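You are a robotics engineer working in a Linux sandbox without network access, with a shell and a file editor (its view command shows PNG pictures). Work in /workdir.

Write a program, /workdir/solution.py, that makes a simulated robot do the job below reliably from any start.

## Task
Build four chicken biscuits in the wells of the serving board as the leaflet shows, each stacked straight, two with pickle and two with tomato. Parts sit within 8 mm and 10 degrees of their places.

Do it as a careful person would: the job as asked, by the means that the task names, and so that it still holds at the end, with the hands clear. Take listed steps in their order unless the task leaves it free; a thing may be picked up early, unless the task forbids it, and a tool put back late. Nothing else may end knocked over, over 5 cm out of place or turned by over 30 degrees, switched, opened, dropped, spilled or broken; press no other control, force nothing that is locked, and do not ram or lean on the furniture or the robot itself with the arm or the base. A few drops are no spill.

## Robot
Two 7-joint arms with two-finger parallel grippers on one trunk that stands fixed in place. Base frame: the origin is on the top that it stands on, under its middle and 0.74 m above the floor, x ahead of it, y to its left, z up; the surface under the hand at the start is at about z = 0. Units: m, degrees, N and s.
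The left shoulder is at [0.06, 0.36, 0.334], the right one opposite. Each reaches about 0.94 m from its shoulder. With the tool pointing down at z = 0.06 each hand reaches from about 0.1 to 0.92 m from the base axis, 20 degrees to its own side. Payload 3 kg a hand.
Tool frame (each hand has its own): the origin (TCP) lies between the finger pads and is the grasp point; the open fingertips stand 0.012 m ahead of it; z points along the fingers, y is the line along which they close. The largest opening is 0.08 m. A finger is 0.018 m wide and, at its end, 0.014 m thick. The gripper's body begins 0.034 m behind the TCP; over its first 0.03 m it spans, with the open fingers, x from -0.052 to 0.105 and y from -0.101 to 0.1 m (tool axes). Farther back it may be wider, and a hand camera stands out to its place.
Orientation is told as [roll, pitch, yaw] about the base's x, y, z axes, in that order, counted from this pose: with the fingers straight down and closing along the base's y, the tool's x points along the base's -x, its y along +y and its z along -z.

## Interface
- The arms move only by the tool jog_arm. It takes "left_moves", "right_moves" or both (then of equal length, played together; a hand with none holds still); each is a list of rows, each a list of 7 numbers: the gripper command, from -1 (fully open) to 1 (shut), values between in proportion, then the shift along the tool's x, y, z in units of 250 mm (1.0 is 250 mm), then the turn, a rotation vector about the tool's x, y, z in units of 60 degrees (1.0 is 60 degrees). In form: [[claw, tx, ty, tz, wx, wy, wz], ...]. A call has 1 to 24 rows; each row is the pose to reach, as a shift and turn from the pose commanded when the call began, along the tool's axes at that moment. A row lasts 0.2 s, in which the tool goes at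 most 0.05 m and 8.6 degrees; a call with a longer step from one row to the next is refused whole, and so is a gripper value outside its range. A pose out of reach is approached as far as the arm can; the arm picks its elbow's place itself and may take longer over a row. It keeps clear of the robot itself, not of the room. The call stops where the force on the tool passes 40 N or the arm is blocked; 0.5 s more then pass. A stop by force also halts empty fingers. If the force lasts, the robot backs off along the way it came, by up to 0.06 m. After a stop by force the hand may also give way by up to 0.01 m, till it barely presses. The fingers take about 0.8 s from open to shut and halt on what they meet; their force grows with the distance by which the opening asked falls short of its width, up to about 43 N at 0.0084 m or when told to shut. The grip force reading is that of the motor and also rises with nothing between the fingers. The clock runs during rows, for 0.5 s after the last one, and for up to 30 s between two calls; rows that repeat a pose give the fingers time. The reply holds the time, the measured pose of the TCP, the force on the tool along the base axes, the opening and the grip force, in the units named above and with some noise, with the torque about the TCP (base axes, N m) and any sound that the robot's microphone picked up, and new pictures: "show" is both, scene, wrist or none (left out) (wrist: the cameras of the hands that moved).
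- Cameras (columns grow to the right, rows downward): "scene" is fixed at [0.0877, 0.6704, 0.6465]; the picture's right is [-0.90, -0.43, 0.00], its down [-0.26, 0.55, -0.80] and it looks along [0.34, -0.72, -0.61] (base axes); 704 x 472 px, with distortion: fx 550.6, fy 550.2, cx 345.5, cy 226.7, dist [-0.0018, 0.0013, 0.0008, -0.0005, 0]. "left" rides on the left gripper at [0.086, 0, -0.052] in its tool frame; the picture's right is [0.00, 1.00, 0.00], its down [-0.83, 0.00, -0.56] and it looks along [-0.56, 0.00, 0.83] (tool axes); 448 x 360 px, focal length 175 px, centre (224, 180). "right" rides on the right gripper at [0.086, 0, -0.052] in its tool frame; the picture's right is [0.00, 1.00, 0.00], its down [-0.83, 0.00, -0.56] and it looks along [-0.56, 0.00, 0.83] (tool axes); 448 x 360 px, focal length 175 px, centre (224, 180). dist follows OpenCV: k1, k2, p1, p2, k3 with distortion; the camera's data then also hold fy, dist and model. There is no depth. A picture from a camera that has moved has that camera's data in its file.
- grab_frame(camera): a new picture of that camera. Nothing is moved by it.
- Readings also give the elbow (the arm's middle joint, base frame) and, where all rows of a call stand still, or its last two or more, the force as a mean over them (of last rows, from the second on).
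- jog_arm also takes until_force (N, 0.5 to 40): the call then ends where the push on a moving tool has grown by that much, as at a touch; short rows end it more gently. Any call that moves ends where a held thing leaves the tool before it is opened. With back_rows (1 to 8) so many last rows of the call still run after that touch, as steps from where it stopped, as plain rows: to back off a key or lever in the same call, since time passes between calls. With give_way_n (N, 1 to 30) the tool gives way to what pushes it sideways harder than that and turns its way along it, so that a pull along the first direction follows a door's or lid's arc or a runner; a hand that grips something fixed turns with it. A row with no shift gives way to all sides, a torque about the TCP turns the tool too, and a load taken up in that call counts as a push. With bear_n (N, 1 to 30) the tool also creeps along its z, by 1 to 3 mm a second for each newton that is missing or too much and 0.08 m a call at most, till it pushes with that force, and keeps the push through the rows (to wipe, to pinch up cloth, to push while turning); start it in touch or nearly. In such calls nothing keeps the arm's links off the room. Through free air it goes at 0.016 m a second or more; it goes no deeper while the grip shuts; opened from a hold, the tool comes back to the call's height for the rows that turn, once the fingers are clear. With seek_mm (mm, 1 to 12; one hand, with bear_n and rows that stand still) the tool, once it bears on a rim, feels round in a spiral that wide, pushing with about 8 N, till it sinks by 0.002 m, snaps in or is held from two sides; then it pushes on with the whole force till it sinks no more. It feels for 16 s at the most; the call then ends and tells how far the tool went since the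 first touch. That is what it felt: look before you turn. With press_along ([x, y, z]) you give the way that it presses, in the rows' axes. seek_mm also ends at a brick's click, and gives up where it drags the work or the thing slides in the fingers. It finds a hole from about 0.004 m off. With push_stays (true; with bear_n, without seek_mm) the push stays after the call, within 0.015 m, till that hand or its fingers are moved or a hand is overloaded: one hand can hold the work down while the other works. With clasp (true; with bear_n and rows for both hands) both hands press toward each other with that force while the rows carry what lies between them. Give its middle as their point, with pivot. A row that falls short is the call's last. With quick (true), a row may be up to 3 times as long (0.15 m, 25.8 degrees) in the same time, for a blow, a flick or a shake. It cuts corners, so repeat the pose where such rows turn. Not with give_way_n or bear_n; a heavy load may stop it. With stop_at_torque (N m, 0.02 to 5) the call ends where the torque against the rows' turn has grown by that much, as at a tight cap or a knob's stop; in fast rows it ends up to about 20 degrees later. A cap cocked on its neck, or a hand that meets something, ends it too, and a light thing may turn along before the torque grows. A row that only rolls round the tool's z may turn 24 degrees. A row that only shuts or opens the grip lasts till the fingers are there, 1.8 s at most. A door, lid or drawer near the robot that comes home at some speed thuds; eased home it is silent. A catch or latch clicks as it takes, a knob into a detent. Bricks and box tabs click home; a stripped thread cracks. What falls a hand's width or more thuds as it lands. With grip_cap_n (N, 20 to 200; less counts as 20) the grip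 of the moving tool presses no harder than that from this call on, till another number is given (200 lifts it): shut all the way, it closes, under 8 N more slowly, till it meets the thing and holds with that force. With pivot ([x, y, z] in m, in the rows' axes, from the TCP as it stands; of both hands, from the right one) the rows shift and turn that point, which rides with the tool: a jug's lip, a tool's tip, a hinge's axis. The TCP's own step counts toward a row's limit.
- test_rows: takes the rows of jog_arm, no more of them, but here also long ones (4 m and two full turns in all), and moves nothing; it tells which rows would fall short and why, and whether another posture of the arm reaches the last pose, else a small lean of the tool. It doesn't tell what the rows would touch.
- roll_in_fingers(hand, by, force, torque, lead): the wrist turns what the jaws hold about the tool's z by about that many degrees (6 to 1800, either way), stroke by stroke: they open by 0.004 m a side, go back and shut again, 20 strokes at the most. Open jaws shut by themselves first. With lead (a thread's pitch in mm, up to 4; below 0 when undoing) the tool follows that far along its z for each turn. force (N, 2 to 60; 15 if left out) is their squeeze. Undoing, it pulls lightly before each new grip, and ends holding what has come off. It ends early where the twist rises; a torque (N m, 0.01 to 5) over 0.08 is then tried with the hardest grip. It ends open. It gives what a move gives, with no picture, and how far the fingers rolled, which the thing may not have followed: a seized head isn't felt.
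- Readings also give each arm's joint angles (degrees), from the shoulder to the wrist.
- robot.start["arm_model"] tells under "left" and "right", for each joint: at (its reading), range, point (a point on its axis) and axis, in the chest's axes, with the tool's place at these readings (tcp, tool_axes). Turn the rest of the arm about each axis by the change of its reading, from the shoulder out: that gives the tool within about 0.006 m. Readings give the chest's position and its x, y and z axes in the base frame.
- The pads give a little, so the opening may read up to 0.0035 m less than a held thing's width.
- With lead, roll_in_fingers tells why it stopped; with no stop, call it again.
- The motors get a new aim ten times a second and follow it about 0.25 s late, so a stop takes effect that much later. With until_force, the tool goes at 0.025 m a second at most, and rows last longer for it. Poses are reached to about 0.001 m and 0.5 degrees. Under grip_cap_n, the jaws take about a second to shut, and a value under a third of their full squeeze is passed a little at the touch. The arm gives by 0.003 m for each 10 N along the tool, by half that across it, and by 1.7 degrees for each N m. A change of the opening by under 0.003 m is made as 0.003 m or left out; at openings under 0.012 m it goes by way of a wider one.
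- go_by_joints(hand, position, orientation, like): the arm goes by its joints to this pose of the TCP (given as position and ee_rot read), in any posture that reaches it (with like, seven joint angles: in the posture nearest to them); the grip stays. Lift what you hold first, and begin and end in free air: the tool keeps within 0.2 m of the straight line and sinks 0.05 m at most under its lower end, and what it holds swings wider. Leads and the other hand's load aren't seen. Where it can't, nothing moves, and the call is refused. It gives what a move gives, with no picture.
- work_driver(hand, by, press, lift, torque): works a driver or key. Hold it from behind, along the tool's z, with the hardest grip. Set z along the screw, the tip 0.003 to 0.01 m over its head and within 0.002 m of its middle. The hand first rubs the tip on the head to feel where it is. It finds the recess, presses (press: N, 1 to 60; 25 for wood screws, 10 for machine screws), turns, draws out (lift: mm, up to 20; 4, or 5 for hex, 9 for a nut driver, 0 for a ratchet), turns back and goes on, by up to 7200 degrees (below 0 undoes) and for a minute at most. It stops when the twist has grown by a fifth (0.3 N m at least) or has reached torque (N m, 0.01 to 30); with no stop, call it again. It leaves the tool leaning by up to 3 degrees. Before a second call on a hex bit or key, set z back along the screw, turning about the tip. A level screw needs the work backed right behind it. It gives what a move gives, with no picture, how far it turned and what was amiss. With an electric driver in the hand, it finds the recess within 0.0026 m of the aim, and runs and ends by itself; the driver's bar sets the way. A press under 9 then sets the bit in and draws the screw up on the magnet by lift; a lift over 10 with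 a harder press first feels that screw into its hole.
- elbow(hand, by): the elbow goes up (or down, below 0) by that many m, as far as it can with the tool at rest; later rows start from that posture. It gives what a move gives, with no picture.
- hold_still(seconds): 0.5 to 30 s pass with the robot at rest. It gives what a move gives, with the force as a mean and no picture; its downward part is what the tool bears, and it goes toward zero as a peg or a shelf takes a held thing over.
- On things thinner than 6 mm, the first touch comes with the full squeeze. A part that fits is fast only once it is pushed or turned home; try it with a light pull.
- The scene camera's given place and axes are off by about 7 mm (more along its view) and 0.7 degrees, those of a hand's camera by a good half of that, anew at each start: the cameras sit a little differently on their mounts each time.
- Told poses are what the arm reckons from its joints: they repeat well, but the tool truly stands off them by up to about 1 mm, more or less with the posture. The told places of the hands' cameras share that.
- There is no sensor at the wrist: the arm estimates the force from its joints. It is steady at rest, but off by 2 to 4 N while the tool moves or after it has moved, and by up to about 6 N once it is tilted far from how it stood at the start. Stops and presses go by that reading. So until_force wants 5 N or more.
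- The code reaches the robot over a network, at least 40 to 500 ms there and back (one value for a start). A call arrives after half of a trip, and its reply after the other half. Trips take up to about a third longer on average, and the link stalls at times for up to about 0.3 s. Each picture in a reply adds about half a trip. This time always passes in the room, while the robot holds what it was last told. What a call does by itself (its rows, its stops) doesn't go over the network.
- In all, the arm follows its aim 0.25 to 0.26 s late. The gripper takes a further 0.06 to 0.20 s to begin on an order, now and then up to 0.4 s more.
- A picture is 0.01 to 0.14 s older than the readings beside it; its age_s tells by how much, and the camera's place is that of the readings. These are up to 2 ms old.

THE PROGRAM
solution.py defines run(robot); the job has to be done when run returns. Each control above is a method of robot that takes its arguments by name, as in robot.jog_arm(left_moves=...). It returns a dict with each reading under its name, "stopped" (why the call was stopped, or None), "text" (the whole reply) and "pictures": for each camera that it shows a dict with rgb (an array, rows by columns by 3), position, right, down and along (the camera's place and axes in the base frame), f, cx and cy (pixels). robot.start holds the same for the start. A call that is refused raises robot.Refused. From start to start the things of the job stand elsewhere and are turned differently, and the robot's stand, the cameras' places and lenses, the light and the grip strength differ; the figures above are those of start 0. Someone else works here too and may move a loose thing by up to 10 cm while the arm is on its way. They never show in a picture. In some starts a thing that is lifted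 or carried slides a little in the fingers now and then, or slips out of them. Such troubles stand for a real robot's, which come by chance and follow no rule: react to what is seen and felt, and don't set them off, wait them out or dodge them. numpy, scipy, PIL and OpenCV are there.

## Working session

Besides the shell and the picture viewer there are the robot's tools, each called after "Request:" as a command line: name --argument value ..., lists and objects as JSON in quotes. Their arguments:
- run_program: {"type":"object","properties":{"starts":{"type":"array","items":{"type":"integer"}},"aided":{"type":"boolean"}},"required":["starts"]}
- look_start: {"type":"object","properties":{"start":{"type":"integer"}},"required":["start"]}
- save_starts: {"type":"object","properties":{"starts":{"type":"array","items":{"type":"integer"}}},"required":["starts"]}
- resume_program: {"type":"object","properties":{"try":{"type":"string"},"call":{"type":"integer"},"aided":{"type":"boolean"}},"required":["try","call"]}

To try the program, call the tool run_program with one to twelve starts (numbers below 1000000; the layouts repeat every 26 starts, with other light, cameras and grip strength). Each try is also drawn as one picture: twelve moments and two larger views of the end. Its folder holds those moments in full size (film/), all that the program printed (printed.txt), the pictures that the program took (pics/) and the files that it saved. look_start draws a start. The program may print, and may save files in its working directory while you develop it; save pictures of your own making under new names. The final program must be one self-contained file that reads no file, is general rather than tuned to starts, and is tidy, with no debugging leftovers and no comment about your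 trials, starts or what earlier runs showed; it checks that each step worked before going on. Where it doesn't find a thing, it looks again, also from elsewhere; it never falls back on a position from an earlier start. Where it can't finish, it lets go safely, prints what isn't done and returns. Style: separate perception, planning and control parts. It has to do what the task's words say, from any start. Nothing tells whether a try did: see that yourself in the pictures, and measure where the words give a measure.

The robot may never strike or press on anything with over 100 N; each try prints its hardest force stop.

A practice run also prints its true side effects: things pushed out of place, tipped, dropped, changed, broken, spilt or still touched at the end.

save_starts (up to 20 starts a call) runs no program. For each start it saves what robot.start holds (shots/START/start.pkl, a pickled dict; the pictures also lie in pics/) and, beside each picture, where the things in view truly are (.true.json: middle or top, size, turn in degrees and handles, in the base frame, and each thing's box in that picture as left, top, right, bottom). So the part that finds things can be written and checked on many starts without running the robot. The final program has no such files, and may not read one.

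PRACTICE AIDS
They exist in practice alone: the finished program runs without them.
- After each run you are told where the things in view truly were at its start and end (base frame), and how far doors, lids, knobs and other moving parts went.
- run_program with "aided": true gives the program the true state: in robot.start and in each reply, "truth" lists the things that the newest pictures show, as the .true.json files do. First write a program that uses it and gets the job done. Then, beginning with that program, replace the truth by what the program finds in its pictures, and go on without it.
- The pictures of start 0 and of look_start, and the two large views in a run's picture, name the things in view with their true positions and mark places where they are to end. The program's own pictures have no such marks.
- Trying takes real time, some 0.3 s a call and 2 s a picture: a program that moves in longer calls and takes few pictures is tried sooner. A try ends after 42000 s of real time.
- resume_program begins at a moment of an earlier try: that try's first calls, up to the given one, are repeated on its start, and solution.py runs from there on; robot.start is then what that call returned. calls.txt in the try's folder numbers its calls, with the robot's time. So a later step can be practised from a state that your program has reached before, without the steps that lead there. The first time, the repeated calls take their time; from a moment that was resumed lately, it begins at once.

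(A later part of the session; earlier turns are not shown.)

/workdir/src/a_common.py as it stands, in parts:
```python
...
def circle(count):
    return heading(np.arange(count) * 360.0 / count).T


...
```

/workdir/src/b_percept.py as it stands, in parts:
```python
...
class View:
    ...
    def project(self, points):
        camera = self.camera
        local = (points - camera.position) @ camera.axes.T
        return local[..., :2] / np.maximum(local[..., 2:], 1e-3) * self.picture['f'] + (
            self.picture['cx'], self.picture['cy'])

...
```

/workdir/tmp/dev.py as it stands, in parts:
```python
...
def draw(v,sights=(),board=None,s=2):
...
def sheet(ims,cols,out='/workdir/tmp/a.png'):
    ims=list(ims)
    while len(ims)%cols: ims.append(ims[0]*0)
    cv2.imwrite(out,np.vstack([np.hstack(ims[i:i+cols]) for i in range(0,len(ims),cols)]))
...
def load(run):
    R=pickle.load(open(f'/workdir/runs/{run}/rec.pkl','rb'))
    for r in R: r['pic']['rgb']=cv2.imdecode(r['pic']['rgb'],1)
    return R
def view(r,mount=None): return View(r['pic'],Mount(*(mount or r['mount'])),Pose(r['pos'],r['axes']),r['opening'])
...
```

```bash
cd /workdir && cat src/d_control.py src/e_job.py
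```

```text
# ======================================================================================================
# Control
# ======================================================================================================

FULL_OPENING = 0.08
SQUEEZE = 0.0022            # the smallest change of the opening that the jaws make; it holds without denting
MAX_ROWS = 24
GUARD_FORCE = 10
# The arm's usual joint angles, with the wrist folded over (True) and not; both hold the tool beside the board.
POSTURES = {False: np.array([25.0, -10, 0, 165, 0, 25, 0]), True: np.array([58.0, 13, -45, 147, -157, -25, -27])}
MAX_TWIST = 45


class Trouble(Exception):
    """A step did not work, and the job has to look again."""


class Hand:
    """One arm with its gripper and its camera."""

    def __init__(self, robot, name):
        self.robot, self.name = robot, name
        self.reading = robot.start
        self.asked_opening = FULL_OPENING
        self.folded = False
        self.mount = Mount()

    @property
    def pose(self):
        turn = Rotation.from_euler('xyz', self.reading[self.name + '_ee_rot'], degrees=True).as_matrix()
        return Pose(np.array(self.reading[self.name + '_position'], float), turn @ FINGERS_DOWN)

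    @property
    def joints(self):
        return np.array(self.reading[self.name + '_joint angles'], float)

    @property
    def twisted(self):
        """Left to itself, the arm can wind its first and third joint against each other, up to their ends."""
        return np.abs(self.joints - POSTURES[self.folded])[[0, 2]].max() > MAX_TWIST

    @property
    def opening(self):
        return self.reading[self.name + '_grip_width']

    @property
    def grip_force(self):
        return self.reading[self.name + '_gripper_force']

    def _rows(self, poses):
        here = self.pose
        claw = 1 - 2 * self.asked_opening / FULL_OPENING
        rows = [[claw, *((pose.position - here.position) @ here.axes / 0.25),
                 *(Rotation.from_matrix(here.axes.T @ pose.axes).as_rotvec(degrees=True) / 60)] for pose in poses]
        return {self.name + '_moves': np.array(rows).tolist()}

    def _jog(self, poses, **options):
        try:
            self.reading = self.robot.jog_arm(**self._rows(poses), **options)
        except self.robot.Refused as refusal:
            raise Trouble(f'a move of the {self.name} hand was refused: {refusal}') from refusal

    def _path(self, goals, step):
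        """The poses on the way through the goals, and how many of them lead up to each goal."""
        path, ends = [], []
        for goal in goals:
            path += path_between(path[-1] if path else self.pose, goal, shoulder_of(self.name), step)
            ends.append(len(path))
        return path, ends

    def can_reach(self, *goals):
        path, ends = self._path(goals, 0.04)
        rows = [pose for count, pose in enumerate(path, 1) if count in ends or count % 2 == 0]
        try:
            return 'every row is in reach' in self.robot.test_rows(**self._rows(rows))['text']
        except self.robot.Refused:
            return False

    def move(self, *goals, step=0.04, **options):
        """Goes through the goals. A call that fell short, or ended as a held part seemed to leave, is followed up."""
        goals, stalls = list(goals), 0
        while stalls < 3:
            path, ends = self._path(goals, step)
            rows = (path + path[-1:])[:MAX_ROWS]
            self._jog(rows, **options)
            stopped = self.reading['stopped']
            if stopped and 'left the tool' not in stopped:
                raise Trouble(f'the {self.name} hand was {stopped}')
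            done = np.argmin([pose_gap(self.pose, pose) for pose in rows]) + 1
            if done >= len(path) and pose_gap(self.pose, goals[-1]) < 0.004:
                return
            stalls += done < MAX_ROWS - 1
            goals = [goal for goal, end in zip(goals, ends) if end > done] or goals[-1:]
        raise Trouble(f'the {self.name} hand did not reach its goal')

    def lower(self, pose):
        """Goes gently down to the pose, or stays just over what it meets shortly before. Gives the pose reached."""
        try:
            self.move(pose, step=0.0045, until_force=GUARD_FORCE)
        except Trouble:
            if not 0 < self.pose.position[2] - pose.position[2] < 0.007:
                raise
            pose = raised(self.pose, self.pose.position[2] + 0.0015)
            self.move(pose)
        return pose

    def grip(self, opening):
        self.asked_opening = float(opening)
        self._jog([self.pose])

    def squeeze(self, kind):
        """Closes almost up to the part, then by the least step."""
        for closer in (0.0, 0.0007, 0.0014, 0.0021):
            self.grip(kind.diameter + kind.pre_gap - closer)
            self.grip(self.opening - SQUEEZE)
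            if kind.thin or self.grip_force > 1.7:
                return
            self.grip(kind.diameter + JAW_GAP)
        raise Trouble(f'the jaws did not meet a {kind.name}')

    def photograph(self):
        return self.robot.grab_frame(camera=self.name)['pictures'][self.name], self.pose, self.opening

    def look(self):
        picture, pose, opening = self.photograph()
        return View(picture, self.mount, pose, opening)

    def unwind(self):
        """Goes to the free air beside the board and takes the usual posture there."""
        here, goal = self.pose, tool_at(self.robot.start, self.name, POSTURES[self.folded])
        if self.folded:
            between = raised(goal, np.clip(here.position[2], FOLDED_HEIGHT, goal.position[2]))
        else:
            between = raised(here, max(here.position[2], goal.position[2] - 0.02))
        self.move(between, goal, step=0.03)
        self.take_posture(POSTURES[self.folded])

    def set_folded(self, folded):
        """Folds the wrist over or back, and unwinds the arm if need be."""
        if folded != self.folded or self.twisted:
            self.unwind()
        if folded != self.folded:
            self.take_posture(POSTURES[folded])

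    def take_posture(self, joints, splits=3):
        """Goes by the joints; a way that is refused is tried again in two halves."""
        goal = tool_at(self.robot.start, self.name, joints)
        orientation = Rotation.from_matrix(goal.axes @ FINGERS_DOWN).as_euler('xyz', degrees=True)
        try:
            for _ in range(3):
                self.reading = self.robot.go_by_joints(hand=self.name, position=goal.position.tolist(),
                                                       orientation=orientation.tolist(), like=joints.tolist())
                self.folded = bool(abs(self.joints[4]) > 90)
                if pose_gap(self.pose, goal) < 0.006:
                    return
        except self.robot.Refused:
            if splits:
                self.take_posture((self.joints + joints) / 2, splits - 1)
                return self.take_posture(joints, splits - 1)
        raise Trouble(f'the {self.name} arm did not take its posture')


# ======================================================================================================
# The job
# ======================================================================================================

# Poses of the left hand as x, y, z, yaw and lean; those of the right hand are their mirror images.
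PARK = (0.40, 0.38, 0.25)
TRAY_VIEW = (0.34, 0.26, 0.19, 0, 30)
MIDDLE_VIEW = (0.38, 0.02, 0.19, 0, 30)
CALIBRATION_VIEWS = (TRAY_VIEW, (0.37, 0.30, 0.13, 45, 20), (0.44, 0.34, 0.16, 0, 22), (0.33, 0.20, 0.13, -55, 20),
                     MIDDLE_VIEW)
SURVEY_VIEWS = ((0.35, 0.15, 0.18, 0, 34), (0.36, 0.34, 0.18, 0, 34), (0.43, 0.32, 0.17, 0, 22),
                (0.43, 0.15, 0.17, 0, 22), (0.43, -0.03, 0.17, 0, 22), (0.33, -0.03, 0.17, 0, 30))
FURTHER_VIEWS = ((0.38, -0.03, 0.26, -20, 20), (0.32, 0.10, 0.24, -30, 36), (0.40, 0.20, 0.26, -20, 15),
                 (0.36, 0.30, 0.26, 0, 38), (0.40, 0.42, 0.24, 20, 30))
SEARCHES = (SURVEY_VIEWS + FURTHER_VIEWS, SURVEY_VIEWS + CALIBRATION_VIEWS)
TABLE_MIDDLE = np.array([0.29, 0.0])
MAX_SETBACKS = 16

Hold = namedtuple('Hold', 'part offset normal')     # the held part's foot and its normal, in the tool's axes


class Job:
    def __init__(self, robot):
        self.robot = robot
        self.hands = {name: Hand(robot, name) for name in SIDES}
        self.world = World()
        self.hand = self.hands['left']      # the one that may be out of its parking place
        self.hold = None
        self.calibrated = set()

    # ---------------------------------------------------------------------------------------- getting about

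    def use(self, name):
        """Turns to this hand, once the other one has made room."""
        if self.hand.name != name:
            self.park()
        self.hand = self.hands[name]

    def park(self):
        hand = self.hand
        hand.set_folded(False)
        pose = own_side_pose(hand.name, *PARK)
        hand.move(raised(pose, max(PARK[2], hand.pose.position[2])), pose, step=0.045)

    def route_to(self, goal):
        """Up, across and down to a pose in the free air."""
        here, folded = self.hand.pose, self.hand.folded
        height = FOLDED_HEIGHT if folded else self.world.carry_height()
        goals = [raised(here, height)] if here.position[2] < height - 0.008 else []
        if folded and here.position[2] > height + 0.008:
            goals.append(raised(here, height))
        if goal.position[2] < height - 0.008:
            goals.append(raised(goal, height))
        return goals + [goal]

    # ---------------------------------------------------------------------------------------- looking

    def look_from(self, pose):
        self.hand.set_folded(False)
        self.hand.move(*self.route_to(own_side_pose(self.hand.name, *pose)))
        view = self.hand.look()
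        if self.hold:
            view.hide(body_points(self.hold.part.kind, *self.held_pose()))
        return view

    def look_for(self, part):
        """Notes where exactly the part is; if the hand does not see it, it looks from higher up. Gives the view."""
        hand, kind = self.hand, part.kind
        view = hand.look()
        foot = refind(view, kind, part.foot, part.normal)
        if foot is None:
            start = hand.pose
            hand.move(Pose(start.position + 0.04 * outward_from(hand.name, start.position) + 0.025 * UP, start.axes))
            foot = refind(hand.look(), kind, part.foot, part.normal)
            hand.move(start)
        if foot is None:
            raise Trouble(f'a {kind.name} is not where it should be')
        part.foot = foot
        return view

    def calibrate(self):
        """Corrects the hand's camera by the parts on its tray, and takes stock of that side."""
        hand = self.hand
        views = [self.look_from(pose) for pose in CALIBRATION_VIEWS]
        hand.mount.balance_white([view.picture for view in views[:-1]])
        views = [View(view.picture, hand.mount, view.tool, view.opening) for view in views]
        centre = TABLE_MIDDLE + (0, 0.25 * SIDES[hand.name])
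        for _ in range(3):
            tracks = group_sightings([s for view in views for kind in KINDS if kind.hand == hand.name
                                      for s in find_parts(view, kind, TRAY_FLOOR, centre, 0.28) if s.quality > 0.65])
            calibrate_mount(hand.mount, [track for track in tracks if len(track) > 1])
        trays = (find_slab(view, TRAY, centre, 0.15) for view in chain(views[:-1], map(self.look_from, FURTHER_VIEWS)))
        tray = next(filter(None, trays), None)
        if not tray:
            raise Trouble(f'the {hand.name} tray was not found')
        self.world.trays[hand.name] = tray
        if hand.name == 'right':
            self.world.cobs = find_cobs(views, centre, 0.35)
        self.find_board(views[-1])
        self.note_loose(views)
        if any(map(self.world.propped_up, self.world.loose)):
            self.survey()

    def board_view(self):
        board = self.world.board
        x, y = np.clip((board.x + 0.09, board.y * SIDES[self.hand.name]), (0.32, -0.12), (0.42, 0.15))
        return x, y, 0.19, 0, 30

    def find_board(self, view=None):
        """Gives the view in which it was found."""
        world = self.world
        for pose in (self.board_view() if world.board else MIDDLE_VIEW,) + FURTHER_VIEWS[:3]:
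            view = view or self.look_from(pose)
            board = find_slab(view, BOARD, TABLE_MIDDLE, 0.2, world.board)
            if board:
                world.move_board(board)
                return view
            view = None
        raise Trouble('the board was not found')

    def note_loose(self, views):
        """Replaces what is known of the loose parts of this hand's kinds."""
        world = self.world
        kinds = [kind for kind in KINDS if kind.hand == self.hand.name]
        world.loose = [part for part in world.loose if part.kind not in kinds]
        centre = TABLE_MIDDLE + (0, 0.12 * SIDES[self.hand.name])
        found = []
        for kind in kinds:
            feet = [foot for foot in locate_parts(views, kind, centre, 0.4)
                    if all(np.linalg.norm(foot - part.foot) > 0.012 for part in world.parts if part.kind is kind)]
            found += [(kind, foot) for foot in feet[:world.count_missing(kind)]]
        for kind, foot in sorted(found, key=lambda pair: pair[1][2]):
            free = world.lies_free(kind, foot)
            part = Part(kind, foot) if free else Part(kind, *fit_slant(views, kind, foot))
            if free or (not part.slant and part.foot[2] < world.floor_at(part.foot) + 0.003):
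                part.foot = at_height(part.foot, world.floor_at(part.foot))
            world.add(part)

    def unseen_stacks(self, views):
        """Notes where the top part of each stack is. Gives the stacks whose top is not there."""
        unseen = []
        for stack in self.world.stacks:
            if stack and not covered(self.world, stack[-1]):
                top = stack[-1]
                sightings = [s for view in views for s in find_parts(view, top.kind, top.foot[2], top.foot, 0.02)]
                if sightings:
                    top.foot = np.median([s.foot for s in sightings], axis=0)
                else:
                    unseen.append(stack)
        return unseen

    def survey(self, poses=SURVEY_VIEWS):
        """Takes stock of this hand's side and of the board."""
        self.hand.asked_opening = FULL_OPENING
        views = [self.look_from(pose) for pose in poses]
        views.append(self.find_board())
        self.note_loose(views)
        for stack in self.unseen_stacks(views):
            stack.pop()
            self.note_loose(views)

    def inspect_board(self):
        self.hand.asked_opening = FULL_OPENING
        views = [self.find_board()]
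        if self.unseen_stacks(views) and self.unseen_stacks(views + [self.look_from(FURTHER_VIEWS[0])]):
            raise Trouble('a stack is not as it was left')

    # ---------------------------------------------------------------------------------------- taking

    def choose_grasp(self, part):
        hand = self.hand
        grasps = plan_grasps(self.world, hand.name, part)
        if grasps:
            hand.set_folded(grasps[0].folded)
        for grasp in grasps[:60]:
            if hand.can_reach(*self.route_to(grasp.pose(part.foot, 1.0)), grasp.pose(part.foot)):
                return grasp
        raise Trouble(f'a {part.kind.name} is out of reach')

    def newcomers(self, view, part):
        """Parts that have been put beside this one since the last survey."""
        world = self.world
        if part.slant or part.foot[2] > TRAY_FLOOR:
            return []
        return [Part(kind, s.foot) for kind in KINDS if kind.hand == self.hand.name
                for s in find_parts(view, kind, part.foot[2], part.foot, 0.085)
                if s.quality > 0.7 and all(distance(s.foot, known.foot) > 0.015 for known in world.parts)]

    def pick(self, part):
        """Takes the part and lifts it a little. Gives the grasp."""
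        hand, world, kind = self.hand, self.world, part.kind
        for _ in range(4):
            grasp = self.choose_grasp(part)
            world.failed_grasps.append(grasp.pose(part.foot))
            hand.asked_opening = kind.diameter + JAW_GAP
            hand.move(*self.route_to(grasp.pose(part.foot, 1.0)))
            expected = part.foot
            newcomers = self.newcomers(self.look_for(part), part)
            if distance(part.foot, expected) < 0.006 and not newcomers:
                break
            world.loose += newcomers
            world.failed_grasps.pop()
        else:
            raise Trouble(f'a {kind.name} does not lie still')
        tips_over_part = part.top + FINGER_TIP + 0.008 - grasp.pose(part.foot).position[2]
        hand.move(grasp.pose(part.foot, min(1.0, tips_over_part / HOVER)))
        pose = hand.lower(grasp.pose(part.foot))
        hand.squeeze(kind)
        world.remove(part)
        self.hold = Hold(part, (part.foot - pose.position) @ pose.axes, part.normal @ pose.axes)
        away = outward_from(hand.name, part.foot) * (0.012 if grasp.hover_lean else 0.0)
        hand.move(grasp.pose(part.foot + away, 1.0), step=0.012)
        self.check_hold()
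        world.failed_grasps.pop()
        return grasp

    def held_pose(self):
        """The held part's foot and its normal."""
        tool = self.hand.pose
        return tool.position + tool.axes @ self.hold.offset, tool.axes @ self.hold.normal

    def check_hold(self):
        """Notes where the held part sits now. Gives the view."""
        hand, kind = self.hand, self.hold.part.kind
        view = hand.look()
        foot, normal = self.held_pose()
        fit = find_held(view, kind, foot, normal)
        seen = kind.thin and face_match(view, kind, fit.foot if fit else foot, normal) > 0.7
        if hand.grip_force < 0.6 and not seen:
            self.hold = None
            raise Trouble(f'a {kind.name} slipped out of the fingers')
        if not fit:
            raise Trouble(f'a {kind.name} sits askew in the fingers')
        if np.linalg.norm(fit.foot - foot) > 0.0025:
            self.hold = self.hold._replace(offset=(fit.foot - view.tool.position) @ view.tool.axes)
        view.hide(body_points(kind, *self.held_pose()))
        return view

    # ---------------------------------------------------------------------------------------- placing

    def placing_pose(self, place, yaw):
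        """The pose in which the held part stands on the place, as level as the hand can hold it."""
        part, offset, normal = self.hold
        axes = hand_pose(place, yaw, np.clip(np.degrees(np.arctan2(normal[0], -normal[2])), *LEAN_LIMITS)).axes
        low_edge = np.hypot(*(axes @ normal)[:2]) * part.kind.diameter / 2
        return Pose(place - axes @ offset + UP * (low_edge + 0.0005), axes)

    def set_down(self, place, yaw):
        """Lowers the held part onto the place, lets go and rises."""
        hand, part = self.hand, self.hold.part
        pose = self.placing_pose(place, yaw)
        height = pose.position[2]
        hand.move(raised(pose, max(hand.pose.position[2], height + HOVER)), raised(pose, height + 0.012), step=0.018)
        hand.lower(pose)
        hand.grip(part.kind.diameter + JAW_GAP)
        self.hold, part.foot, part.normal = None, place, UP
        hand.move(raised(pose, height + HOVER), step=0.015)

    def put_aside(self):
        """Lays the held part on a clear spot nearby."""
        hand, world, part = self.hand, self.world, self.hold.part
        for spot in islice(free_spots(world, hand.name, part.kind, hand.pose.position, hand.folded), 40):
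            middle = bearing(shoulder_of(hand.name) - spot[:2]) if hand.folded else 0.0
            for yaw in middle + np.array([0, -30, 30, -60, 60]):
                pose = self.placing_pose(spot, yaw)
                route = self.route_to(raised(pose, pose.position[2] + HOVER))
                if crowding(world, hand.name, Part(part.kind, spot), pose) < 0.5 and hand.can_reach(*route, pose):
                    hand.move(*route, step=0.025)
                    self.set_down(spot, yaw)
                    world.loose.append(part)
                    return
        raise Trouble(f'there is no room to lay a {part.kind.name} aside')

    def hover_over(self, well):
        """Brings the held part to where the camera sees its place. Gives the yaw and the pose."""
        hand, world = self.hand, self.world
        place = world.place_in(well, len(world.stacks[well]))
        for yaw in plan_placing_yaws(world, hand.name, self.hold.part, place):
            pose = self.placing_pose(place, yaw)
            over = Pose(pose.position + at_height(heading(yaw) * 0.025, 0.045), pose.axes)
            if hand.can_reach(*self.route_to(over), pose):
                hand.move(*self.route_to(over), step=0.03)
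                return yaw, over
        raise Trouble('a well is out of reach')

    def well_confirmed(self, view, well):
        """Whether the view shows the well, or the top of its stack, where it is thought to be."""
        world = self.world
        if world.stacks[well]:
            top = world.stacks[well][-1]
            foot = refind(view, top.kind, top.foot)
            return foot is not None and distance(foot, top.foot) < 0.005
        board, quality = fit_slab(view, BOARD, world.board)
        return quality > 0.5 and distance(board.to_base(WELLS[well]), world.place_in(well, 0)) < 0.005

    def place(self, well):
        hand, world = self.hand, self.world
        part, stack = self.hold.part, world.stacks[well]
        hand.set_folded(False)
        yaw, over = self.hover_over(well)
        if not self.well_confirmed(self.check_hold(), well):
            if stack in self.unseen_stacks([self.find_board(), self.look_from(FURTHER_VIEWS[0])]):
                raise Trouble('a stack is not as it was left')
            yaw, over = self.hover_over(well)
            self.check_hold()
        self.set_down(world.place_in(well, len(stack)), yaw)
        hand.move(over)
        self.look_for(part)
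        part.placings += 1
        stack.append(part)

    def bring(self, part, well):
        """A part that lay aslant, or that only a leaning hand could reach, is laid flat and taken anew."""
        for other in self.world.lying_at(well):
            if other is not part:
                self.use(other.kind.hand)
                self.pick(other)
                self.put_aside()
        self.use(part.kind.hand)
        propped_up = self.world.propped_up(part)
        if self.pick(part).lean or propped_up:
            self.put_aside()
            self.pick(part)
        self.place(well)

    # ---------------------------------------------------------------------------------------- the whole

    def withdraw(self):
        """Frees the hand and takes it out of the way of the parts."""
        hand = self.hand
        if not self.hold:
            hand.grip(min(max(hand.opening + 0.004, hand.asked_opening), FULL_OPENING))
        here = hand.pose
        if hand.folded:
            away = here.position + 0.015 * outward_from(hand.name, here.position)
            hand.move(Pose(at_height(away, FOLDED_HEIGHT), here.axes), step=0.012)
        else:
            hand.move(raised(here, max(here.position[2], self.world.carry_height())), step=0.015)
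        if self.hold:
            with suppress(Trouble):
                self.check_hold()
        if self.hold:
            self.put_aside()
        hand.unwind()

    def let_go(self):
        """The last resort for a part that could not be laid aside: it is lowered where it is till it touches."""
        if self.hold:
            hand, kind = self.hand, self.hold.part.kind
            with suppress(Trouble):
                hand.lower(raised(hand.pose, kind.grasp_height))
            hand.grip(kind.diameter + JAW_GAP)
            self.hold = None
            self.withdraw()

    def prepare(self):
        for name in ('right', 'left'):
            if name not in self.calibrated:
                self.use(name)
                self.park()
                self.calibrate()
                self.calibrated.add(name)

    def build(self):
        """Moves parts till a look at the board shows all stacks finished."""
        world = self.world
        inspected, searches = None, 0
        while True:
            part, well = next_move(world)
            level = min(len(stack) for stack in world.stacks)
            if level and level != inspected and (part is None or part in world.loose):
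                inspected = level
                self.inspect_board()
            elif part:
                self.bring(part, well)
                searches = 0
            elif well is None:
                return
            elif searches < len(SEARCHES):
                self.use(recipe(well)[level].hand)
                self.survey(SEARCHES[searches])
                searches += 1
            else:
                print(f'No {recipe(well)[level].name} can be found.')
                return

    def attempt(self, *steps):
        """Whether the steps went without trouble."""
        try:
            for step in steps:
                step()
        except Trouble as trouble:
            print(f'Setback: {trouble}.')
            return False
        return True

    def do(self):
        ended = self.attempt(self.prepare, self.build)
        for _ in range(MAX_SETBACKS):
            ended = ended or self.attempt(self.withdraw, self.prepare, self.survey, self.build)
        if not ended:
            self.attempt(self.withdraw)
            self.attempt(self.let_go)
        self.attempt(self.park)
        faults = list(shortcomings(self.world))
        print('Not done: ' + '; '.join(faults) + '.' if faults else 'All four chicken biscuits are built.')


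def run(robot):
    Job(robot).do()
```

```bash
cd /workdir && cat > tmp/leaf.py <<'E'
exec(open('/workdir/tmp/dev.py').read())
ims=[]
for run in sys.argv[1:]:
    R=load(run); M=[x for x in R if x['hand']=='right'][-1]['mount']
    for r in (R[2],R[4]):
        v=view(r,M); im=draw(v,s=1.5 if 0 else 2)
        for x,c in ((0.50,(0,0,255)),(0.52,(0,255,0)),(0.54,(255,0,0)),(0.56,(0,255,255))):
            P=np.array([(x,y,0) for y in np.linspace(-0.6,0.3,60)])
            for p in v.project(P): cv2.circle(im,tuple(((p+.5)*2).astype(int).tolist()),1,c,-1)
        ims.append(im)
sheet(ims,2)
E
python tmp/leaf.py 037_start39 037_start58
```

```text
(no output)
```

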